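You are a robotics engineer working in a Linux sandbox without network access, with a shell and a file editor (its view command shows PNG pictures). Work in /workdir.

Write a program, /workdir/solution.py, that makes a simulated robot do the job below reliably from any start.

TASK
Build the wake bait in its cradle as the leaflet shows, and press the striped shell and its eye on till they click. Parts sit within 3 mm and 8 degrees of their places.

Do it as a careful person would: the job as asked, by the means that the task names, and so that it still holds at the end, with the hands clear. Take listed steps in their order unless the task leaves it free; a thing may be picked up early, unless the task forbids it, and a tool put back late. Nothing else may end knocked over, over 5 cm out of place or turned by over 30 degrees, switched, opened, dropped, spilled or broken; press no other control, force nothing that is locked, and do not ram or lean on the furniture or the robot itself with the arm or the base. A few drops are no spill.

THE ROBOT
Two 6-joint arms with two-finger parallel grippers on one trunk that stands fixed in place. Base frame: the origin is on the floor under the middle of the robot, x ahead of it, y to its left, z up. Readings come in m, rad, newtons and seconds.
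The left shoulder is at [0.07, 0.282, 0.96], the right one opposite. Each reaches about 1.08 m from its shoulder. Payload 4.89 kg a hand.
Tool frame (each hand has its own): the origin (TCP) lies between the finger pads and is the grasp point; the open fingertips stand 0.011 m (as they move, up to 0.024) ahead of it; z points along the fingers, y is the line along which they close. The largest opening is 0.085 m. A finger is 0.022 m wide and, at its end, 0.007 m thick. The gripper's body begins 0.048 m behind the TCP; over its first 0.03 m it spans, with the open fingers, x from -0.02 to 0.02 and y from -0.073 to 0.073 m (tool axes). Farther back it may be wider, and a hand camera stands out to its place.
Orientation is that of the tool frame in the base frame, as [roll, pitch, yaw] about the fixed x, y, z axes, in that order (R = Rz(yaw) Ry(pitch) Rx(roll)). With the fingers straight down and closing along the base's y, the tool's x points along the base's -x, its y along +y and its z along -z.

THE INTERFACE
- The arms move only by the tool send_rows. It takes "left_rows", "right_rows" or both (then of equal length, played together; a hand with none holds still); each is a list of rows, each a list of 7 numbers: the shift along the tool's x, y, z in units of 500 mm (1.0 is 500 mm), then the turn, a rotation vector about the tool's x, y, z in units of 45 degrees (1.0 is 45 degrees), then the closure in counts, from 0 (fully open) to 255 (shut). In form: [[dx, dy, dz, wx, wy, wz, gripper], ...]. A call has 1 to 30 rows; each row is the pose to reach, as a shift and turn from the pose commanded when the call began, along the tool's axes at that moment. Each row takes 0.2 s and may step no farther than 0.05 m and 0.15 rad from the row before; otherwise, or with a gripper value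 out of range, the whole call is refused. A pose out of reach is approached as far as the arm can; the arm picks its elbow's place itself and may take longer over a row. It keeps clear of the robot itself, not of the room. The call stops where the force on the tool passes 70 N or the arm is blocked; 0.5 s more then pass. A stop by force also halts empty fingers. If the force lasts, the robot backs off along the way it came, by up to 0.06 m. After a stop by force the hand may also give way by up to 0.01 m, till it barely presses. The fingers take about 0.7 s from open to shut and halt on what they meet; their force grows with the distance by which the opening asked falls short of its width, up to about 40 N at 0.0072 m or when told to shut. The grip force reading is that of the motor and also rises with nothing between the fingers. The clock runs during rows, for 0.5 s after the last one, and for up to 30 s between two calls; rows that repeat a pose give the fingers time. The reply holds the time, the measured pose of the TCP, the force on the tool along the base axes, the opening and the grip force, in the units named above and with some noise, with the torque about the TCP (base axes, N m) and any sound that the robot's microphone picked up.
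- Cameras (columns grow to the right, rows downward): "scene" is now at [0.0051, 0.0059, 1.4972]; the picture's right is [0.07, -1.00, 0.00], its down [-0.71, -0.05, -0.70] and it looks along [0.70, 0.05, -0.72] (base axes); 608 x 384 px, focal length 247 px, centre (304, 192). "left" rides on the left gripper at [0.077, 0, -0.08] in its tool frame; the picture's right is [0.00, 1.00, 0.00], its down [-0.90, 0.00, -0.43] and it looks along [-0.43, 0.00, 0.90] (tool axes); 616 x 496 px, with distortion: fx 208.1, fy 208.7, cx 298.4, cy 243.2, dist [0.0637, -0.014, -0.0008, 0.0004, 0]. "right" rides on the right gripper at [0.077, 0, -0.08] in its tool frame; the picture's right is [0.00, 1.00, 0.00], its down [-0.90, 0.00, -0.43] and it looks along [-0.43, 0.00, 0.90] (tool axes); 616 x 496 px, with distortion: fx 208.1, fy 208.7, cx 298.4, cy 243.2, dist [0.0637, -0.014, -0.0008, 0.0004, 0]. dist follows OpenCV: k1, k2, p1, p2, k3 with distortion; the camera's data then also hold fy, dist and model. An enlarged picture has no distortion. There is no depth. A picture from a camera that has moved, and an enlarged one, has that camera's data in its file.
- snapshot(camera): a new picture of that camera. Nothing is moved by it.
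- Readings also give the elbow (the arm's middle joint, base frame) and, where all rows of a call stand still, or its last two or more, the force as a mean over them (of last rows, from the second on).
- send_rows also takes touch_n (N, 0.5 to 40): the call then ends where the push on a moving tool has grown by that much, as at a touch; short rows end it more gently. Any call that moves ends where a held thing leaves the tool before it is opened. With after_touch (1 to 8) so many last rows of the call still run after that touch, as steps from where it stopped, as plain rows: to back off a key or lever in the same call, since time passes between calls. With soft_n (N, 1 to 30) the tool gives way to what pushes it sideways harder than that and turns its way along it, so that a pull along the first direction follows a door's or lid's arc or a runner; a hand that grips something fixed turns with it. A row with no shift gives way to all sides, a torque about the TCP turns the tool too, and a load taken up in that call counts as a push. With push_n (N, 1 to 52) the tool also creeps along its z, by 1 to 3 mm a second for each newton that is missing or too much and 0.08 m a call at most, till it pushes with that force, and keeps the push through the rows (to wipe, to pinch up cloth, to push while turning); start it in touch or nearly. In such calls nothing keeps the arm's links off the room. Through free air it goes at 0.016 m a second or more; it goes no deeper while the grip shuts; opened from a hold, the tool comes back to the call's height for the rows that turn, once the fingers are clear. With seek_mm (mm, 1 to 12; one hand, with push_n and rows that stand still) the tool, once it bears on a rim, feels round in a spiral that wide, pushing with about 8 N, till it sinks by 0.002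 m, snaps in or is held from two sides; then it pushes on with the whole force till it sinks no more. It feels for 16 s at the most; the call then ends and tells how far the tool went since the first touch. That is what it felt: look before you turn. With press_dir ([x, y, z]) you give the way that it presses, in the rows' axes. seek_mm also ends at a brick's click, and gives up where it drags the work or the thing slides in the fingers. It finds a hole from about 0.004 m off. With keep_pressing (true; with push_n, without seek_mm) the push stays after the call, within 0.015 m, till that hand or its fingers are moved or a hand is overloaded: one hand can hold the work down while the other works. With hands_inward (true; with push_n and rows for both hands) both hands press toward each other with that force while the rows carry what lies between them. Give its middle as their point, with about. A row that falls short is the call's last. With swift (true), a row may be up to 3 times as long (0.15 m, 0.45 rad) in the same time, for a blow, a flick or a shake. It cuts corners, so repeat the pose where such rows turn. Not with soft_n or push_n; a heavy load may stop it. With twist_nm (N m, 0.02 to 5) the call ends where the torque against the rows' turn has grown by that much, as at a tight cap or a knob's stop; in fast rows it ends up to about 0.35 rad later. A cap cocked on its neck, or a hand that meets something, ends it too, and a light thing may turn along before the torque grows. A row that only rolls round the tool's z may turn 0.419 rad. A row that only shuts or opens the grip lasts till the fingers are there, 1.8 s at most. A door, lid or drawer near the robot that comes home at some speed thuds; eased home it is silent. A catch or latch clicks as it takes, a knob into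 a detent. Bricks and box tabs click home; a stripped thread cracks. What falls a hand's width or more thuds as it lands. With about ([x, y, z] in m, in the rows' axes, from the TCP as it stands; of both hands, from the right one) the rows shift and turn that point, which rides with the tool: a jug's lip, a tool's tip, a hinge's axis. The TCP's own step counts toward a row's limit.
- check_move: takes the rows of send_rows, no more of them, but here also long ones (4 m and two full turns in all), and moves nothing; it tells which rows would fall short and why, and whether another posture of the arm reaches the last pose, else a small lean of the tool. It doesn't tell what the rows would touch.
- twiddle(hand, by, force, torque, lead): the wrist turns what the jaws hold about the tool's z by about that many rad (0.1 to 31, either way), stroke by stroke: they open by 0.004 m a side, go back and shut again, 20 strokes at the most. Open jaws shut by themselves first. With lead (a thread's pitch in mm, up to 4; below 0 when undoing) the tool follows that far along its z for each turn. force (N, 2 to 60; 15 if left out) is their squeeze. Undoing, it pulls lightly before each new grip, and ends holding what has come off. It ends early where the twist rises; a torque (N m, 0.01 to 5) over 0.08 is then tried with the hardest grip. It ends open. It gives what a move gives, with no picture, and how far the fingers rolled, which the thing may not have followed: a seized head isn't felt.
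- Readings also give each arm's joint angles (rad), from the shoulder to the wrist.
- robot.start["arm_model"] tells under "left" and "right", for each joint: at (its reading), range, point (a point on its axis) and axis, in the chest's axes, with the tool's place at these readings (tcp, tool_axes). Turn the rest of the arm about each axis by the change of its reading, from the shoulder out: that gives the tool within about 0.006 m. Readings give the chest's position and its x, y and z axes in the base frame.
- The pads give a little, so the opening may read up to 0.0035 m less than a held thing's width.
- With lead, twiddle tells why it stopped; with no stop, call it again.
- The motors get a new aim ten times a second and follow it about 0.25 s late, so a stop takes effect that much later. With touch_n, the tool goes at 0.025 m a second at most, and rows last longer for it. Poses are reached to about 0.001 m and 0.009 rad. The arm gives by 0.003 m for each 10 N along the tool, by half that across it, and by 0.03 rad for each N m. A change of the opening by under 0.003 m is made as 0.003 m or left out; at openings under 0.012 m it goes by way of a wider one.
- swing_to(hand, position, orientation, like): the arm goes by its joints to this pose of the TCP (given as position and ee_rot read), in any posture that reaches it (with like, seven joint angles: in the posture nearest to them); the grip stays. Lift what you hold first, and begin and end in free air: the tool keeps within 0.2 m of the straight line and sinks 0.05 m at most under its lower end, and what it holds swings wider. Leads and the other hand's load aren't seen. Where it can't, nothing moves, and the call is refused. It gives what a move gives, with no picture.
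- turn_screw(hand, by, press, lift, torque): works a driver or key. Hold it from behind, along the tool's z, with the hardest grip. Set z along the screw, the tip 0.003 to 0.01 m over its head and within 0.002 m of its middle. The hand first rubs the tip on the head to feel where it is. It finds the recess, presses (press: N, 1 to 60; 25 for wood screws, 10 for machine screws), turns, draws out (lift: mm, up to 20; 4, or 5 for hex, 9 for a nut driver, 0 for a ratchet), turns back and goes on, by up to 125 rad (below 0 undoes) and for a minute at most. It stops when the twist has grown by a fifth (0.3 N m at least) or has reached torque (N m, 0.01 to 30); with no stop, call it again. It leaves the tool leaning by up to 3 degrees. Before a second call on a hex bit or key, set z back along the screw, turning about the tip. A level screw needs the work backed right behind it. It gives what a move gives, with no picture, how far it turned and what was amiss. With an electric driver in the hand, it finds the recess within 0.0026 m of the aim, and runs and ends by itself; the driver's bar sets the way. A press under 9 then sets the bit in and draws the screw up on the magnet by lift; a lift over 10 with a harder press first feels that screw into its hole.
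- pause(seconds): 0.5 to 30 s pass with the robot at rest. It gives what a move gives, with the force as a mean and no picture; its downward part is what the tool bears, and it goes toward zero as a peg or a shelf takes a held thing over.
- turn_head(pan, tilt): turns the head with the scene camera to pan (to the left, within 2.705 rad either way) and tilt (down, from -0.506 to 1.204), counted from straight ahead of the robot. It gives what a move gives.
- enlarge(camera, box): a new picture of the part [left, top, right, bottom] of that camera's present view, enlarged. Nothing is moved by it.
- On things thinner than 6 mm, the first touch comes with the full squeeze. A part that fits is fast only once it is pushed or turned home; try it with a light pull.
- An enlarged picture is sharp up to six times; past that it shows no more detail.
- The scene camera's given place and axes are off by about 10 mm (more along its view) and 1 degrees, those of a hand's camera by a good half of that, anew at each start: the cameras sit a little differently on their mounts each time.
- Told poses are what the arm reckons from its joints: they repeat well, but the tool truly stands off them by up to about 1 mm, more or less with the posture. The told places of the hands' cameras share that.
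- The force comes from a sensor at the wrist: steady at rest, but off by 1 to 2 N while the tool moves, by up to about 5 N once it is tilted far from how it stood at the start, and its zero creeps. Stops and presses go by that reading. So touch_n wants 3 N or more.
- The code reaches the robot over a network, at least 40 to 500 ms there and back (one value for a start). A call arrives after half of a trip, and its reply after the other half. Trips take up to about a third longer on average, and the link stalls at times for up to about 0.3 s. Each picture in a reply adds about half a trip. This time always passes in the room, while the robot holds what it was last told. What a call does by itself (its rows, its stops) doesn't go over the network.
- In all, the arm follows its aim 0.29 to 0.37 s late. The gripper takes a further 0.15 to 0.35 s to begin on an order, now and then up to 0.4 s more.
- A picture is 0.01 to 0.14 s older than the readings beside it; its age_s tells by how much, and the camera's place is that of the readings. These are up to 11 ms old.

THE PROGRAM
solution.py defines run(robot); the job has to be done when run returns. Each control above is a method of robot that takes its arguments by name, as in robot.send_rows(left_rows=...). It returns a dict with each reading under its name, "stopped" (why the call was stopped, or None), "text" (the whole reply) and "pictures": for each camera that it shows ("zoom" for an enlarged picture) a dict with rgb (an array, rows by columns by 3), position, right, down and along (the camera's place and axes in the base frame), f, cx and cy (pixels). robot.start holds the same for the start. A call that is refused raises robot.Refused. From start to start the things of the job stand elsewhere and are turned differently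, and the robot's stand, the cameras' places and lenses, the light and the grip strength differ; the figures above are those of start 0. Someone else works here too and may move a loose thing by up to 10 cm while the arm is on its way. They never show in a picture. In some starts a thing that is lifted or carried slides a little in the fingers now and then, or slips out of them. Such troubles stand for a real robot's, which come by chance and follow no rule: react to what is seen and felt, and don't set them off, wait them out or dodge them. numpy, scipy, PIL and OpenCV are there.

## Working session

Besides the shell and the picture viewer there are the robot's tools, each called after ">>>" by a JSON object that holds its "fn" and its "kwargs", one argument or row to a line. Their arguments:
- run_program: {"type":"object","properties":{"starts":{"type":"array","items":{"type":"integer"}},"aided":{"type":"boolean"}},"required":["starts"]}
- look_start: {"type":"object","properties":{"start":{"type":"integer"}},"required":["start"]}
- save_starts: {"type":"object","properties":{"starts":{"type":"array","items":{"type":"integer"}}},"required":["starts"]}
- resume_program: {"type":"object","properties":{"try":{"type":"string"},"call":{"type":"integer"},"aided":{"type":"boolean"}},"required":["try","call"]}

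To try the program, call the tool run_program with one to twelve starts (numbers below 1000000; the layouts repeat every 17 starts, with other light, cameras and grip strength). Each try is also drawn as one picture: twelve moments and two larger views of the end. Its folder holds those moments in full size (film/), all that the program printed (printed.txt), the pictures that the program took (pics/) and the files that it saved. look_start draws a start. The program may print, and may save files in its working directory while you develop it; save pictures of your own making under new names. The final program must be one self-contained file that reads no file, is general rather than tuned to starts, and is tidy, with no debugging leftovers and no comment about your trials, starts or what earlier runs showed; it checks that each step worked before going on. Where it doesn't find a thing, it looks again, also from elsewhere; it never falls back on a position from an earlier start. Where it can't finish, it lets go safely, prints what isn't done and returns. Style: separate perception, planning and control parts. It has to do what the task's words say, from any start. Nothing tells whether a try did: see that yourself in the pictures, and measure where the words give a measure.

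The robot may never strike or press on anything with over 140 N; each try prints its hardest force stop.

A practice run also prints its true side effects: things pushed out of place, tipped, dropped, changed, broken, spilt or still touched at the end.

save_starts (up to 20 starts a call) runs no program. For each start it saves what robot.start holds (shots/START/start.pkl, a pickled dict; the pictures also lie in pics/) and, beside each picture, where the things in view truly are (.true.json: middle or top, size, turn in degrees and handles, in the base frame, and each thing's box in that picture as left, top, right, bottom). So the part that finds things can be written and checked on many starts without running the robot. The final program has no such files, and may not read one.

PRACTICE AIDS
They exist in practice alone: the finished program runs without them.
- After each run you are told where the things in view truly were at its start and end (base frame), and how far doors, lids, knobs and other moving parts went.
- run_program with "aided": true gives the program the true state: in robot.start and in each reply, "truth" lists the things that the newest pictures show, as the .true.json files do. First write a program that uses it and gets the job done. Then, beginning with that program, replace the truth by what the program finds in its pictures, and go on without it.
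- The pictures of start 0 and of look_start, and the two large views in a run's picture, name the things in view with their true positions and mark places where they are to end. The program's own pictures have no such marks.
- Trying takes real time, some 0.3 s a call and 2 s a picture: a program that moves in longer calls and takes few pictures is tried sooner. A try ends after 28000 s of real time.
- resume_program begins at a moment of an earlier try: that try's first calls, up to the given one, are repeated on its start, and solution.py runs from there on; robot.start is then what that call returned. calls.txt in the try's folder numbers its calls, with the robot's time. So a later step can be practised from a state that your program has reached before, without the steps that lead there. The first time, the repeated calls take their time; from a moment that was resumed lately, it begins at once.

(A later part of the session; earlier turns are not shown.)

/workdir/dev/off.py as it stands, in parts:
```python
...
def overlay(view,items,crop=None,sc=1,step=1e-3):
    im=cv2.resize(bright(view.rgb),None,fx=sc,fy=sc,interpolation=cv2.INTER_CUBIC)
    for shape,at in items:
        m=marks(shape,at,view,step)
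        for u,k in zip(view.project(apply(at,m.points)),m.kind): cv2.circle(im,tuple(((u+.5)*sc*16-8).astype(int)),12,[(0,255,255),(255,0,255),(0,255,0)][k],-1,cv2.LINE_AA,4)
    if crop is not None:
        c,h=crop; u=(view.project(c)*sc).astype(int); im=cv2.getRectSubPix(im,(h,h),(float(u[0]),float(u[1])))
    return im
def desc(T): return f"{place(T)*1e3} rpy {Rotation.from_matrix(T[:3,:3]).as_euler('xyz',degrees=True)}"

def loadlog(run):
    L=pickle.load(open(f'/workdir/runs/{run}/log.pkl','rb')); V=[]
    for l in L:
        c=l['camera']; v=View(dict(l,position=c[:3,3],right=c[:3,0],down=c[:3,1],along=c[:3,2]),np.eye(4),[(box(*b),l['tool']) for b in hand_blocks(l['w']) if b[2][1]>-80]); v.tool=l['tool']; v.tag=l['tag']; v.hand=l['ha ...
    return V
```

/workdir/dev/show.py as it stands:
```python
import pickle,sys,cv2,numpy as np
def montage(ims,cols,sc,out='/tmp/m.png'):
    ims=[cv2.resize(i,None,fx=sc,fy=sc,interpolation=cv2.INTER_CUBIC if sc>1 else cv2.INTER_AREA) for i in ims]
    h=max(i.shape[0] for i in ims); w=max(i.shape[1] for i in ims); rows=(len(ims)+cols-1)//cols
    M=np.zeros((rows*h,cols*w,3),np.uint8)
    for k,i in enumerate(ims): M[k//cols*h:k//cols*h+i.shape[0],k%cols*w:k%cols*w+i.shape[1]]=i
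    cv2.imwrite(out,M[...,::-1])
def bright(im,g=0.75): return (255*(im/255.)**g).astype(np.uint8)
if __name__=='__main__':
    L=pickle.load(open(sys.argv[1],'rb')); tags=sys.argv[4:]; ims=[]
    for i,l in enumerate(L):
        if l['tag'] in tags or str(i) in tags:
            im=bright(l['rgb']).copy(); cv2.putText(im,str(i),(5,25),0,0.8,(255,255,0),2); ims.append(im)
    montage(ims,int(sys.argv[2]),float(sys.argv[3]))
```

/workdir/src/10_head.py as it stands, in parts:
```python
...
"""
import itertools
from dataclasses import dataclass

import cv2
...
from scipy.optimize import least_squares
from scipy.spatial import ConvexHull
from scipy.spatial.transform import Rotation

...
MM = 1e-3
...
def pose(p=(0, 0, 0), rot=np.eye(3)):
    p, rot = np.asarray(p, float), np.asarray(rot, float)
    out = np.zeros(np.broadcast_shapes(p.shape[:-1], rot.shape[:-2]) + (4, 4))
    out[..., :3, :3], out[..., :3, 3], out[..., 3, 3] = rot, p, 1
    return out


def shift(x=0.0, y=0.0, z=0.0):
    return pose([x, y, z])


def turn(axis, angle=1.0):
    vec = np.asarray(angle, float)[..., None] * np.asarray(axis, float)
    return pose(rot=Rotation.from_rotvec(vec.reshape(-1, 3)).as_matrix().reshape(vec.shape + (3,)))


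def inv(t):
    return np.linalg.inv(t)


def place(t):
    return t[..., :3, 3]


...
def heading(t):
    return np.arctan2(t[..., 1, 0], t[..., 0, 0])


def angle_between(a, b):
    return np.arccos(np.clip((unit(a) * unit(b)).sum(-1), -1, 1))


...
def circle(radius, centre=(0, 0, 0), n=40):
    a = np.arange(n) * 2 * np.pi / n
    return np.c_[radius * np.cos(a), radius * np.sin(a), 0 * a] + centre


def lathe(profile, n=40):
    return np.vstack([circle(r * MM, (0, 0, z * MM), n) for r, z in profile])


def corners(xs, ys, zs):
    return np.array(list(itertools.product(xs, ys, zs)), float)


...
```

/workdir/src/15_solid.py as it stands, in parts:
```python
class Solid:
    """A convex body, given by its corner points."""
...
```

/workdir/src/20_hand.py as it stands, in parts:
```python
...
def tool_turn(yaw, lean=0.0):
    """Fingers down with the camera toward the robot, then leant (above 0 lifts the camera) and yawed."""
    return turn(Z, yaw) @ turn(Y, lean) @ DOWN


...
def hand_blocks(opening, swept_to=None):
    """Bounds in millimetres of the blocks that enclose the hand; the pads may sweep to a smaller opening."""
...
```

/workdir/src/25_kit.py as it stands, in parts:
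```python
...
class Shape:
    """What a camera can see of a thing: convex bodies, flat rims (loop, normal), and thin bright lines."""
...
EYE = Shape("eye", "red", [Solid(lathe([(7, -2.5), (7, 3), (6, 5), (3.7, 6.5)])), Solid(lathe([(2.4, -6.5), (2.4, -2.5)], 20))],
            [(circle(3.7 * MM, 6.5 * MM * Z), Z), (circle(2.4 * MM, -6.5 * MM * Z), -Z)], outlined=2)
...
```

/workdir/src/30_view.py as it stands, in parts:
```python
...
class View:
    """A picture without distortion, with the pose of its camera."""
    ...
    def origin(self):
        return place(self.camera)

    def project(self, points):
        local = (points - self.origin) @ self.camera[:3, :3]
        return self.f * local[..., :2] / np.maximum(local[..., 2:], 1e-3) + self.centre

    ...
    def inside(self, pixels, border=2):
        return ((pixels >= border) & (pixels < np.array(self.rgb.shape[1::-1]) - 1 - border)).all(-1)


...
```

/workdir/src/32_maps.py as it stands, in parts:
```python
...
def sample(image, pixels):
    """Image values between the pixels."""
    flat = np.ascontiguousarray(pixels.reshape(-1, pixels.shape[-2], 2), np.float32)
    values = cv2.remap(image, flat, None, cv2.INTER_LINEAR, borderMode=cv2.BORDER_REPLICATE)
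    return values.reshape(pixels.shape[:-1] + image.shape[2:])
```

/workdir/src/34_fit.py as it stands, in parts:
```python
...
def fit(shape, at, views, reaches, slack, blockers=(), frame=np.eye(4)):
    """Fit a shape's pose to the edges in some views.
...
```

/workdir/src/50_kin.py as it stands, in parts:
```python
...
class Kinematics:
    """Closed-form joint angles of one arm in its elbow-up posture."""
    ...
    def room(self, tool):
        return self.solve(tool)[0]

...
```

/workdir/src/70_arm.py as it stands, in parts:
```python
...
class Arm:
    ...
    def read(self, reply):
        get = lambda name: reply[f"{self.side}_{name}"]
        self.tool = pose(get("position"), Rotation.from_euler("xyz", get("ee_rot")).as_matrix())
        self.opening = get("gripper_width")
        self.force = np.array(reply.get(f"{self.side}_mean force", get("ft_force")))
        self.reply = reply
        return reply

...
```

View /tmp/m.png

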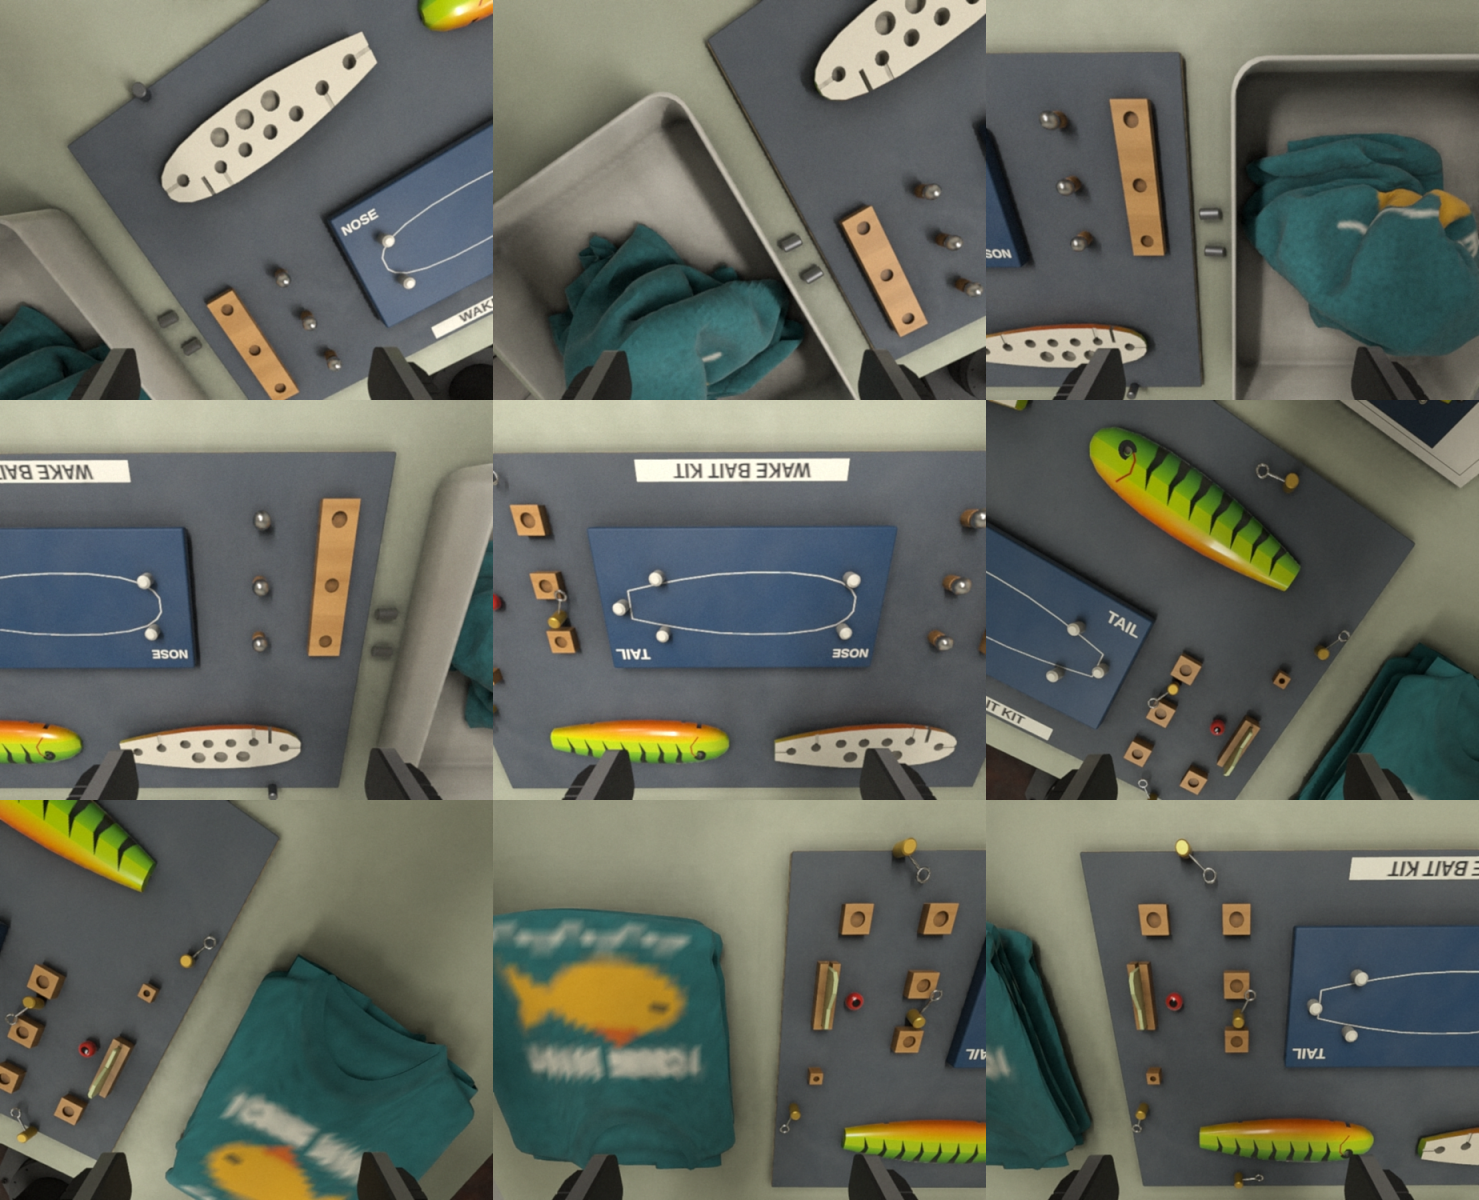

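```bash
cd /workdir; cat >> dev/off.py <<'EOF'

import json
def truths(s):
    th={}
    for c in ('scene','right','left'):
        for t in json.load(open(f'/workdir/shots/{s%17}/pics/000_{c}.true.json'))['things']: th[(t['name'],tuple(t['centre']))]=t
    return list(th.values())
def kins(s):
    d=pickle.load(open(f'/workdir/shots/{s%17}/start.pkl','rb')); return {h:Kinematics(d['arm_model'][h],np.array(d['chest position'])) for h in('left','right')}
EOF
cat > /tmp/a.py <<'EOF'
exec(open('/workdir/dev/off.py').read())
for s in range(17):
    T=truths(s); K=kins(s); g=lambda n:[t for t in T if n in t['name']]
    c=g('cradle')[0]; C=pose(c['centre'][:2]+[0.782])@turn(Z,np.radians(c['yaw']))
    for n in('pocketed','striped'):
        t=g(n)
        if not t: print(s,n,'?'); continue
        t=t[0]; P=pose(t['centre'][:2]+[0.7485])@turn(Z,np.radians(t['yaw'])); out=[]
        for h,k in K.items():
          for x in(-40,-25,-10,5,20,35):
            for lean in np.arange(-45,46,5):
              for roll in(0,4,-4,8,-8):
                for f in(0,np.pi):
                    G=shift(x*MM,0,0.003)@turn(Z,f)@turn(X,np.radians(roll))@tool_turn(0,np.radians(lean))@shift(z=-0.02)
                    out.append((abs(lean)+3*abs(roll)+abs(x+5)/3,h,x,lean,roll,f>0,G))
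        Gs=np.array([o[-1] for o in out]); hs=np.array([o[1] for o in out]); co=np.array([o[0] for o in out])
        rp=np.where(hs=='left',np.minimum(K['left'].room(P@Gs),K['left'].room(P@Gs@shift(z=-0.04))),np.minimum(K['right'].room(P@Gs),K['right'].room(P@Gs@shift(z=-0.04))))
        rs=np.where(hs=='left',K['left'].room(C@shift(z=0.04)@Gs),K['right'].room(C@shift(z=0.04)@Gs))
        a=np.where(rp>0.004,co,999); b=np.where((rp>0.004)&(rs>0.004),co,999)
        if b.min()>5: print(s,n,t['centre'][:2],t['yaw'],'cradle',c['centre'][:2],c['yaw'],'| pick',out[a.argmin()][1:6] if a.min()<999 else None,'| direct',out[b.argmin()][1:6] if b.min()<999 else None)
EOF
python3 /tmp/a.py | sed 's/np.int64//g'
```

```text
2 striped [0.948, -0.12] 83.0 cradle [0.786, 0.025] -90.0 | pick ('right', -10, (-10), 0, False) | direct ('right', -10, (-10), 0, False)
4 striped [0.958, -0.095] 106.0 cradle [0.786, 0.075] -90.0 | pick ('right', -10, (0), 8, True) | direct ('right', 5, (0), 8, True)
5 striped [0.941, -0.035] -92.0 cradle [0.786, 0.075] -90.0 | pick ('right', 5, (-25), 0, True) | direct ('right', 5, (-25), 0, True)
6 striped [0.941, -0.085] -92.0 cradle [0.786, 0.025] -90.0 | pick ('right', 5, (-15), 0, True) | direct ('right', 5, (-15), 0, True)
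8 striped [0.941, 0.015] -92.0 cradle [0.786, 0.125] -90.0 | pick ('left', -25, (-15), 4, False) | direct ('left', -25, (-15), 4, False)
9 striped [0.941, -0.035] -92.0 cradle [0.786, 0.075] -90.0 | pick ('right', 5, (-25), 0, True) | direct ('right', 5, (-25), 0, True)
13 striped [0.916, -0.062] -75.0 cradle [0.736, 0.025] -90.0 | pick ('right', -10, (0), 4, False) | direct ('right', -10, (0), 4, False)
14 striped [0.938, -0.111] -93.0 cradle [0.707, 0.022] 93.0 | pick ('right', -10, (-10), 0, True) | direct ('right', -10, (-10), 0, True)
16 pocketed [0.991, 0.155] -88.0 cradle [0.836, 0.025] -90.0 | pick ('left', -25, (-5), 8, False) | direct ('left', -25, (-5), 8, False)
16 striped [1.033, -0.142] 83.0 cradle [0.836, 0.025] -90.0 | pick None | direct None
```

```bash
cd /workdir; cat > /tmp/a.py <<'EOF'
exec(open('/workdir/dev/off.py').read())
import dataclasses
V=loadlog('019_start1'); st=pickle.load(open('runs/019_start1/state.pkl','rb')); S=st['S']
SOCK=Shape('s',None,[Solid(lathe([(7,-3),(7,-2.9)]))],[(circle(2.9*MM),Z)],outlined=0)
vs=[v for v in V if v.tag=='socket']
for r in (2.7,2.9,3.1,3.3):
    SOCK.rims=[(circle(r*MM),Z)]
    f=fit(SOCK,S@shift(-.0647,.007,.0153),vs,(1,0.6,0.4),(1,1,1,.1,.1,.1)); print(r,desc(inv(S)@f.pose),f.support)
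SOCK.rims=[(circle(7*MM),Z)]; f7=fit(SOCK,S@shift(-.0647,.007,.0153),vs,(1,0.6,0.4),(1,1,1,.1,.1,.1)); print(7,desc(inv(S)@f7.pose),f7.support)
SOCK.rims=[(circle(7*MM),Z),(circle(2.9*MM),Z)]
ims=[overlay(v,[(SOCK,f7.pose)],(place(f7.pose),360),2,7e-4) for v in vs]
E=dataclasses.replace(EYE,tint=None); ve=[v for v in V if v.tag=='eye']
f=fit(E,shift(.7785,-.183,.755),ve,(1.5,.8,.5),(2,2,2,.1,.1,.1)); print(desc(f.pose),f.support)
ims+=[overlay(v,[(E,f.pose)],(place(f.pose),360),2,7e-4) for v in ve]
vd=[v for v in V if v.tag=='done']; f=fit(E,S@shift(-.0647,.007,.0178),vd,(1.5,.8,.5),(2,2,2,1,1,.1)); print(desc(inv(S)@f.pose),f.support)
ims+=[overlay(v,[(E,f.pose)],(place(f.pose),360),2,7e-4) for v in vd]
montage(ims,4,1)
EOF
python3 /tmp/a.py
```

```text
2.7 [-64.167   7.017  15.689] rpy [-0.  0.  0.] 0.9291156292321127
2.9 [-64.063   7.147  15.525] rpy [-0.001 -0.     0.   ] 0.9581258011461511
3.1 [-64.092   7.228  15.512] rpy [ 0.    -0.001  0.   ] 0.8436280425935693
3.3 [-64.119   7.156  15.332] rpy [-0. -0.  0.] 0.6841573861331262
7 [-64.468   7.397  15.552] rpy [ 0.006 -0.     0.   ] 0.6506839955347339
[ 778.441 -182.937  754.669] rpy [-0.001 -0.004 -0.   ] 0.7247355950609911
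[-65.134   6.771  18.04 ] rpy [-0.016 -0.147  0.005] 0.8595258300671544
```

View /tmp/m.png

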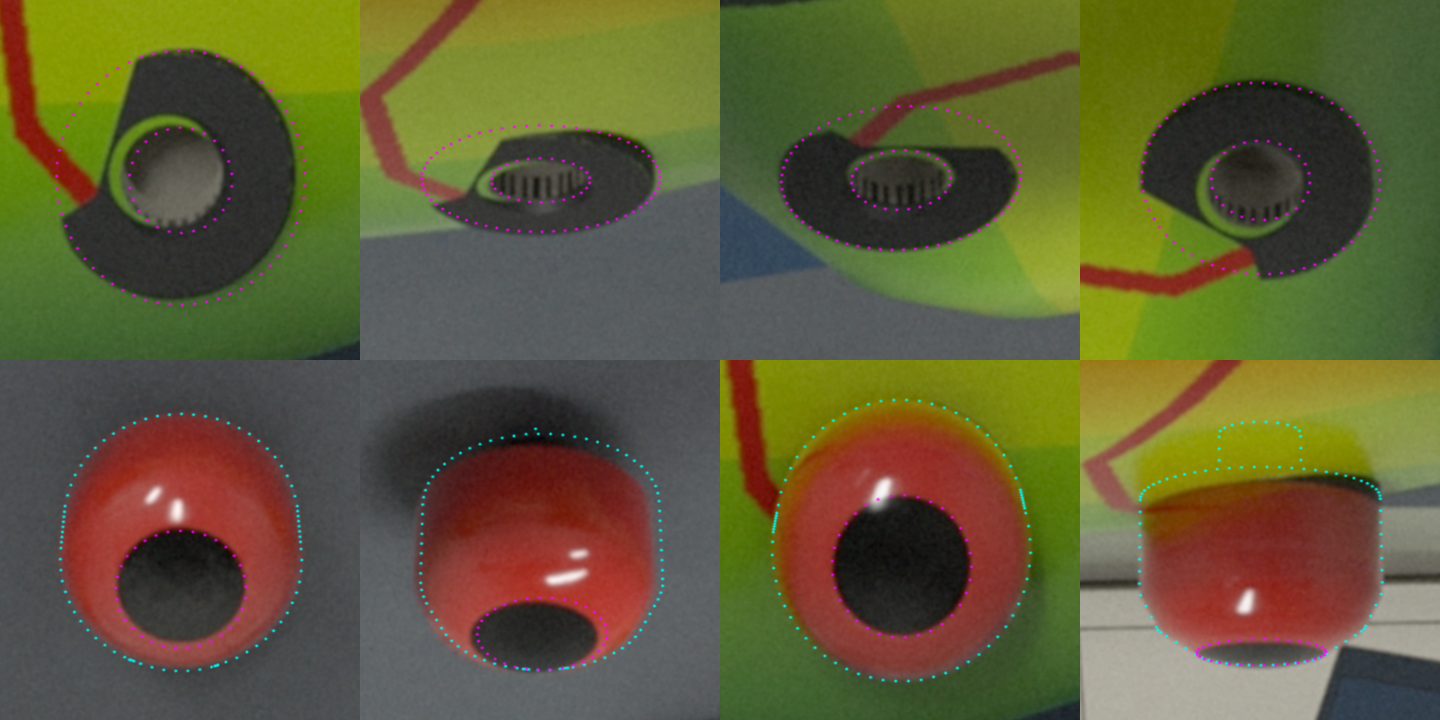

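```bash
cd /workdir; mkdir -p dev/old_src && cp src/* dev/old_src/ && cat > /tmp/edit.py <<'EOF'
import re
p='/workdir/src/10_head.py'; s=open(p).read()
s=s.replace("import itertools\nfrom dataclasses import dataclass\n","import functools\nimport itertools\nfrom dataclasses import dataclass\n")
s=s.replace("from scipy.spatial import ConvexHull\n","from scipy.spatial import ConvexHull, cKDTree\n")
s=s.replace('''def angle_between(a, b):''','''def level(t):
    """The pose with its tilt taken out."""
    return pose(place(t), turn(Z, heading(t))[:3, :3])


def distance(a, b):
    return np.linalg.norm(place(a) - place(b), axis=-1)


def angle_between(a, b):''')
s=s.replace('''def lathe(''','''def tilts(rings):
    """No turn, then rings of turns about level axes, each ring given as (angle, count)."""
    return turn(np.vstack([0 * X, *(circle(angle, n=count) for angle, count in rings)]))


def spins(count):
    return turn(Z, np.arange(count) * 2 * np.pi / count)


def pairs(first, second):
    """Every product of a pose from the first stack and one from the second."""
    return (first[:, None] @ second[None]).reshape(-1, 4, 4)


def lathe(''')
open(p,'w').write(s)
EOF
python3 /tmp/edit.py
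cat >> src/15_solid.py <<'EOF'
class Grid:
    """Square cells over the bench. An image on it has x along its columns and y along its rows."""

    def __init__(self, centre, half, cell):
        self.corner, self.cell = np.asarray(centre[:2]) - half, cell
        self.size = tuple(int(n) + 1 for n in np.broadcast_to(2 * np.asarray(half) / cell, 2).round())

    def cells(self, points):
        return (points[..., :2] - self.corner) / self.cell

    def index(self, points):
        cells = self.cells(points).round().astype(int).clip(0, np.array(self.size) - 1)
        return cells[..., 1], cells[..., 0]

    def point(self, column, row, height):
        return np.r_[self.corner + self.cell * np.array([column, row]), height]

    def disc(self, radius):
        n = np.arange(-int(radius / self.cell + 0.01), int(radius / self.cell + 0.01) + 1)
        return (np.hypot(n, n[:, None]) <= radius / self.cell + 0.3).astype(np.uint8)

    def footprint(self, points, margin=0.0):
        """The cells under the convex hull of some points."""
        mask = np.zeros(self.size[::-1], np.uint8)
        hull = cv2.convexHull(self.cells(points).astype(np.float32))
        cv2.fillConvexPoly(mask, (hull * 16).round().astype(np.int32), 1, shift=4)
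        return cv2.dilate(mask, self.disc(margin)) > 0


EOF
cat >> src/20_hand.py <<'EOF'
@functools.lru_cache(maxsize=None)
def hand_points(opening_mm):
    """Points all over the hand, and the berth that each needs because of their spacing."""
    points, berths = [], []
    for bounds in hand_blocks(opening_mm * MM):
        spacing, berth = (4, 0) if bounds[2][1] > -10 else (13, 5)
        lattice = corners(*(np.linspace(low, high, int(np.ceil(abs(high - low) / spacing)) + 1) for low, high in bounds))
        points.append(lattice[np.any([np.isin(lattice[:, i], bounds[i]) for i in range(3)], 0)])
        berths += [berth] * len(points[-1])
    return np.vstack(points) * MM, np.array(berths) * MM


EOF
python3 - <<'EOF'
exec(open('/workdir/dev/off.py').read())
print(hand_points(15)[0].shape)
ims=[]
for s in range(17):
    ims.append(pickle.load(open(f'/workdir/shots/{s}/start.pkl','rb'))['pictures']['scene']['rgb'])
montage(ims[:12],4,0.6)
EOF
```

```text
(1654, 3)
```

View /tmp/m.png

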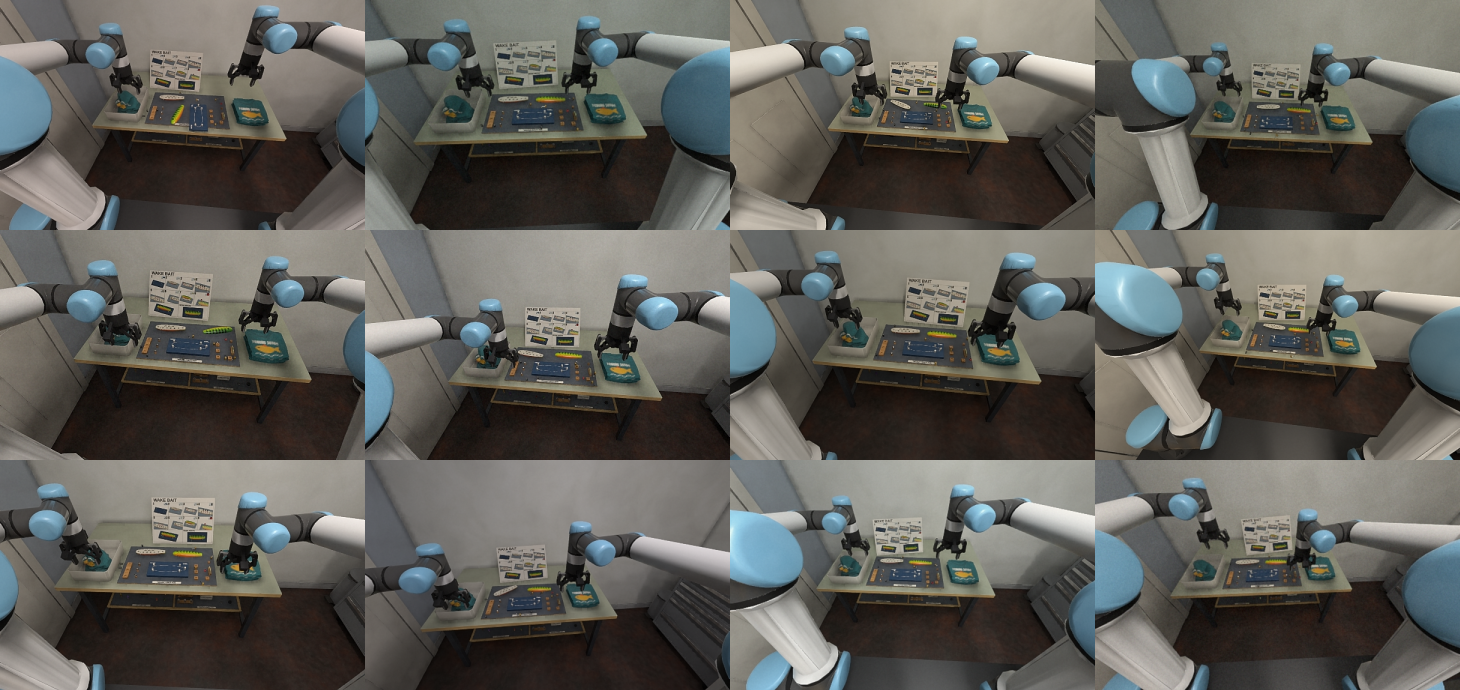

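```bash
cd /workdir; cat > /tmp/a.py <<'EOF'
exec(open('/workdir/dev/off.py').read())
for s in (0,3,5,6,8,15):
    L,T,_=pickle.load(open(f'runs/006_start{s}/log.pkl','rb'))
    th=[t for l in L if l.get('truth') for t in l['truth']]
    b=[t for t in th if 'board' in t['name']]
    b=np.array(b[0]['centre']) if b else np.array([t for t in th if 'lip' in t['name']][0]['centre'])+[0.066,0.245,0]
    print('==',s,b)
    for l in L:
        if l['tag']!='survey': continue
        v=View(l); out=l['hand'][0]+' '
        for name,xs,ys,z in(('mat',(-.16,.16),(-.27,.27),.7485),('tab far',(.18,.22),(-.3,.3),.74),('tab near',(-.2,-.18),(-.3,.3),.74),('gap',(-.12,.12),(.29,.31),.74),('wall',(-.12,.12),(.3175,.3175),.78)):
            P=corners(np.linspace(*xs,30)+b[0],np.linspace(*ys,30)+b[1],[z]); u=v.project(P); u=u[v.inside(u)]
            if len(u)>100 and (name!='wall' or v.origin[1]<b[1]+.25):
                c=np.median(sample(v.maps.log,u[None])[0],0); out+='%s a%.2f b%.2f l%.2f | '%(name,c[0]-c[1],c[1]-c[2],c[1])
        print(out)
EOF
python3 /tmp/a.py
```

```text
== 0 [0.796 0.025 0.752]
l mat a-0.03 b-0.02 l4.63 | tab far a0.00 b0.13 l4.99 | tab near a-0.02 b0.07 l5.05 | gap a-0.00 b0.13 l4.93 | wall a0.03 b0.10 l4.87 | 
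l mat a-0.03 b-0.04 l4.65 | tab near a-0.00 b0.10 l5.16 | gap a0.00 b0.11 l5.07 | 
l mat a-0.02 b-0.04 l4.70 | tab far a-0.03 b-0.04 l4.70 | tab near a-0.00 b0.11 l5.30 | gap a-0.00 b0.13 l5.09 | 
l mat a-0.04 b-0.03 l4.70 | tab far a-0.03 b-0.03 l4.71 | tab near a-0.00 b0.12 l5.28 | gap a0.00 b0.13 l4.85 | wall a0.04 b0.09 l4.90 | 
l mat a-0.07 b-0.07 l4.62 | tab far a-0.03 b0.03 l4.66 | tab near a0.00 b0.11 l5.17 | 
r mat a-0.03 b-0.02 l4.63 | tab far a0.01 b0.14 l5.12 | tab near a0.01 b0.13 l5.33 | 
r mat a-0.07 b-0.04 l4.59 | tab far a0.01 b0.15 l5.00 | tab near a-0.12 b-0.09 l4.66 | 
r mat a-0.03 b-0.03 l4.61 | tab near a0.01 b0.13 l5.23 | 
r mat a-0.02 b-0.04 l4.61 | tab far a0.00 b0.14 l5.10 | tab near a0.01 b0.12 l5.24 | 
r mat a-0.07 b-0.07 l4.55 | tab far a0.00 b0.15 l5.07 | tab near a0.00 b0.13 l5.21 | 
== 3 [0.796 0.025 0.752]
l mat a-0.06 b-0.01 l4.56 | tab far a-0.02 b0.17 l4.94 | tab near a-0.02 b0.14 l5.12 | gap a-0.02 b0.16 l4.90 | wall a0.02 b0.12 l4.95 | 
l mat a-0.05 b-0.02 l4.54 | tab near a-0.01 b0.05 l4.85 | gap a-0.02 b0.16 l4.97 | 
l mat a-0.05 b-0.02 l4.44 | tab far a-0.02 b0.17 l4.96 | tab near a-0.02 b0.14 l5.04 | gap a-0.02 b0.16 l4.86 | 
l mat a-0.07 b-0.05 l4.47 | tab far a-0.01 b0.17 l4.92 | tab near a-0.02 b0.15 l5.08 | gap a-0.02 b0.16 l4.68 | wall a0.02 b0.12 l4.82 | 
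l mat a-0.09 b-0.07 l4.35 | tab far a-0.01 b0.17 l4.72 | tab near a-0.02 b0.15 l5.04 | 
r mat a-0.05 b0.02 l4.49 | tab far a0.02 b0.20 l4.94 | tab near a0.02 b0.17 l5.09 | 
r mat a-0.04 b0.05 l4.38 | tab far a0.03 b0.20 l4.78 | tab near a0.02 b0.16 l4.97 | 
r mat a-0.01 b0.04 l4.63 | tab near a0.02 b0.17 l5.17 | 
r mat a-0.01 b0.06 l4.55 | tab far a-0.00 b0.05 l4.58 | tab near a0.02 b0.17 l5.14 | 
r mat a-0.02 b0.00 l4.44 | tab far a0.02 b0.07 l4.56 | tab near a0.02 b0.18 l5.12 | 
== 5 [0.846 0.075 0.752]
l mat a-0.05 b-0.05 l4.61 | tab far a-0.00 b0.12 l4.93 | tab near a0.00 b0.10 l5.24 | gap a-0.00 b0.11 l4.95 | wall a0.03 b0.07 l4.96 | 
l mat a-0.03 b-0.06 l4.59 | tab near a-0.00 b0.11 l5.22 | gap a0.00 b0.10 l5.02 | 
l mat a-0.03 b-0.05 l4.60 | tab far a0.02 b0.11 l4.84 | tab near a-0.00 b0.10 l5.22 | gap a-0.00 b0.11 l5.01 | 
l mat a-0.03 b-0.08 l4.60 | tab far a-0.00 b0.12 l4.88 | tab near a-0.00 b0.11 l5.21 | gap a0.00 b0.13 l4.77 | wall a0.04 b0.06 l4.90 | 
l mat a-0.07 b-0.09 l4.51 | tab far a0.00 b0.10 l4.77 | tab near a-0.00 b0.11 l5.19 | 
r mat a-0.09 b-0.01 l4.69 | tab far a0.01 b0.14 l4.96 | tab near a0.01 b0.11 l5.35 | 
r mat a-0.05 b-0.03 l4.80 | tab far a0.02 b0.14 l5.09 | tab near a0.01 b0.12 l5.42 | 
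r mat a-0.02 b-0.04 l4.71 | tab near a0.00 b0.11 l5.22 | 
r mat a-0.01 b-0.02 l4.68 | tab far a0.01 b0.12 l5.07 | tab near a0.02 b0.11 l5.24 | 
r mat a-0.03 b-0.06 l4.65 | tab far a0.01 b0.12 l5.06 | tab near a0.02 b0.11 l5.26 | 
== 6 [0.846 0.025 0.752]
l mat a0.00 b0.03 l4.66 | tab far a0.04 b0.21 l5.08 | tab near a0.03 b0.16 l5.20 | gap a0.04 b0.20 l5.02 | wall a0.07 b0.17 l4.85 | 
l mat a0.01 b0.03 l4.64 | tab near a0.03 b0.10 l4.95 | gap a0.04 b0.19 l5.08 | 
l mat a0.02 b0.04 l4.56 | tab far a0.06 b0.06 l4.61 | tab near a0.04 b0.18 l5.21 | gap a0.04 b0.20 l4.97 | 
l mat a0.01 b0.00 l4.53 | tab far a0.02 b0.07 l4.58 | tab near a0.04 b0.18 l5.17 | gap a0.04 b0.21 l4.80 | wall a0.07 b0.17 l4.81 | 
l mat a-0.02 b-0.02 l4.59 | tab far a0.01 b0.09 l4.66 | tab near a0.04 b0.18 l5.29 | 
r mat a-0.06 b0.02 l4.54 | tab far a0.01 b0.20 l4.93 | tab near a0.01 b0.17 l5.23 | 
r mat a-0.04 b0.03 l4.59 | tab far a0.02 b0.18 l4.92 | tab near a0.01 b0.17 l5.26 | 
r mat a-0.01 b0.02 l4.62 | tab near a0.01 b0.17 l5.23 | 
r mat a-0.01 b0.05 l4.65 | tab far a0.01 b0.19 l5.04 | tab near a0.01 b0.17 l5.26 | 
r mat a-0.03 b0.00 l4.49 | tab far a0.02 b0.20 l4.89 | tab near a0.01 b0.17 l5.19 | 
== 8 [0.846 0.125 0.752]
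l mat a-0.04 b-0.02 l4.68 | tab far a-0.00 b0.16 l5.09 | tab near a-0.00 b0.12 l5.31 | gap a-0.00 b0.15 l4.94 | wall a0.03 b0.10 l5.01 | 
l mat a-0.03 b-0.03 l4.64 | tab near a0.00 b0.13 l5.25 | gap a-0.00 b0.14 l5.05 | 
l mat a-0.03 b-0.02 l4.56 | tab far a-0.00 b0.15 l5.03 | tab near a-0.00 b0.13 l5.22 | gap a-0.00 b0.16 l4.95 | 
l mat a-0.03 b-0.06 l4.64 | tab far a-0.01 b0.15 l5.13 | tab near a-0.00 b0.13 l5.32 | gap a-0.00 b0.16 l4.75 | wall a0.05 b0.11 l4.93 | 
l mat a-0.06 b-0.06 l4.65 | tab far a-0.00 b0.16 l5.06 | tab near a-0.00 b0.13 l5.36 | 
r mat a-0.07 b0.01 l4.45 | tab far a0.00 b0.20 l4.74 | tab near a-0.00 b0.16 l5.13 | 
r mat a-0.04 b0.01 l4.54 | tab near a0.01 b0.16 l5.14 | 
r mat a-0.03 b0.03 l4.50 | tab far a-0.00 b0.17 l4.98 | tab near a-0.00 b0.16 l5.17 | 
r mat a-0.05 b-0.01 l4.44 | tab far a-0.00 b0.20 l4.92 | tab near a-0.00 b0.16 l5.18 | 
== 15 [0.796 0.025 0.752]
l mat a0.01 b0.03 l4.50 | tab far a0.06 b0.22 l4.95 | tab near a0.05 b0.18 l5.13 | gap a0.05 b0.20 l4.88 | wall a0.09 b0.17 l4.80 | 
l mat a0.02 b0.03 l4.49 | tab near a0.05 b0.18 l5.12 | gap a0.06 b0.20 l4.94 | 
l mat a0.03 b0.03 l4.39 | tab far a0.05 b0.21 l4.91 | tab near a0.05 b0.19 l5.06 | gap a0.06 b0.20 l4.82 | 
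l mat a0.01 b-0.01 l4.55 | tab far a0.05 b0.20 l5.04 | tab near a0.05 b0.19 l5.22 | gap a0.06 b0.20 l4.79 | wall a0.09 b0.16 l4.91 | 
l mat a0.01 b-0.02 l4.39 | tab far a0.05 b0.22 l4.86 | tab near a0.05 b0.18 l5.12 | 
r mat a-0.03 b0.00 l4.47 | tab far a0.06 b0.18 l4.86 | tab near a0.05 b0.16 l5.08 | 
r mat a-0.01 b0.03 l4.56 | tab far a0.06 b0.19 l4.87 | tab near a0.05 b0.15 l5.18 | 
r mat a0.02 b0.01 l4.68 | tab near a0.17 b0.08 l4.85 | 
r mat a0.02 b0.04 l4.65 | tab far a0.05 b0.19 l5.03 | tab near a0.05 b0.16 l5.23 | 
r mat a0.01 b-0.00 l4.48 | tab far a0.06 b0.19 l4.88 | tab near a0.04 b0.17 l5.19 | 
```

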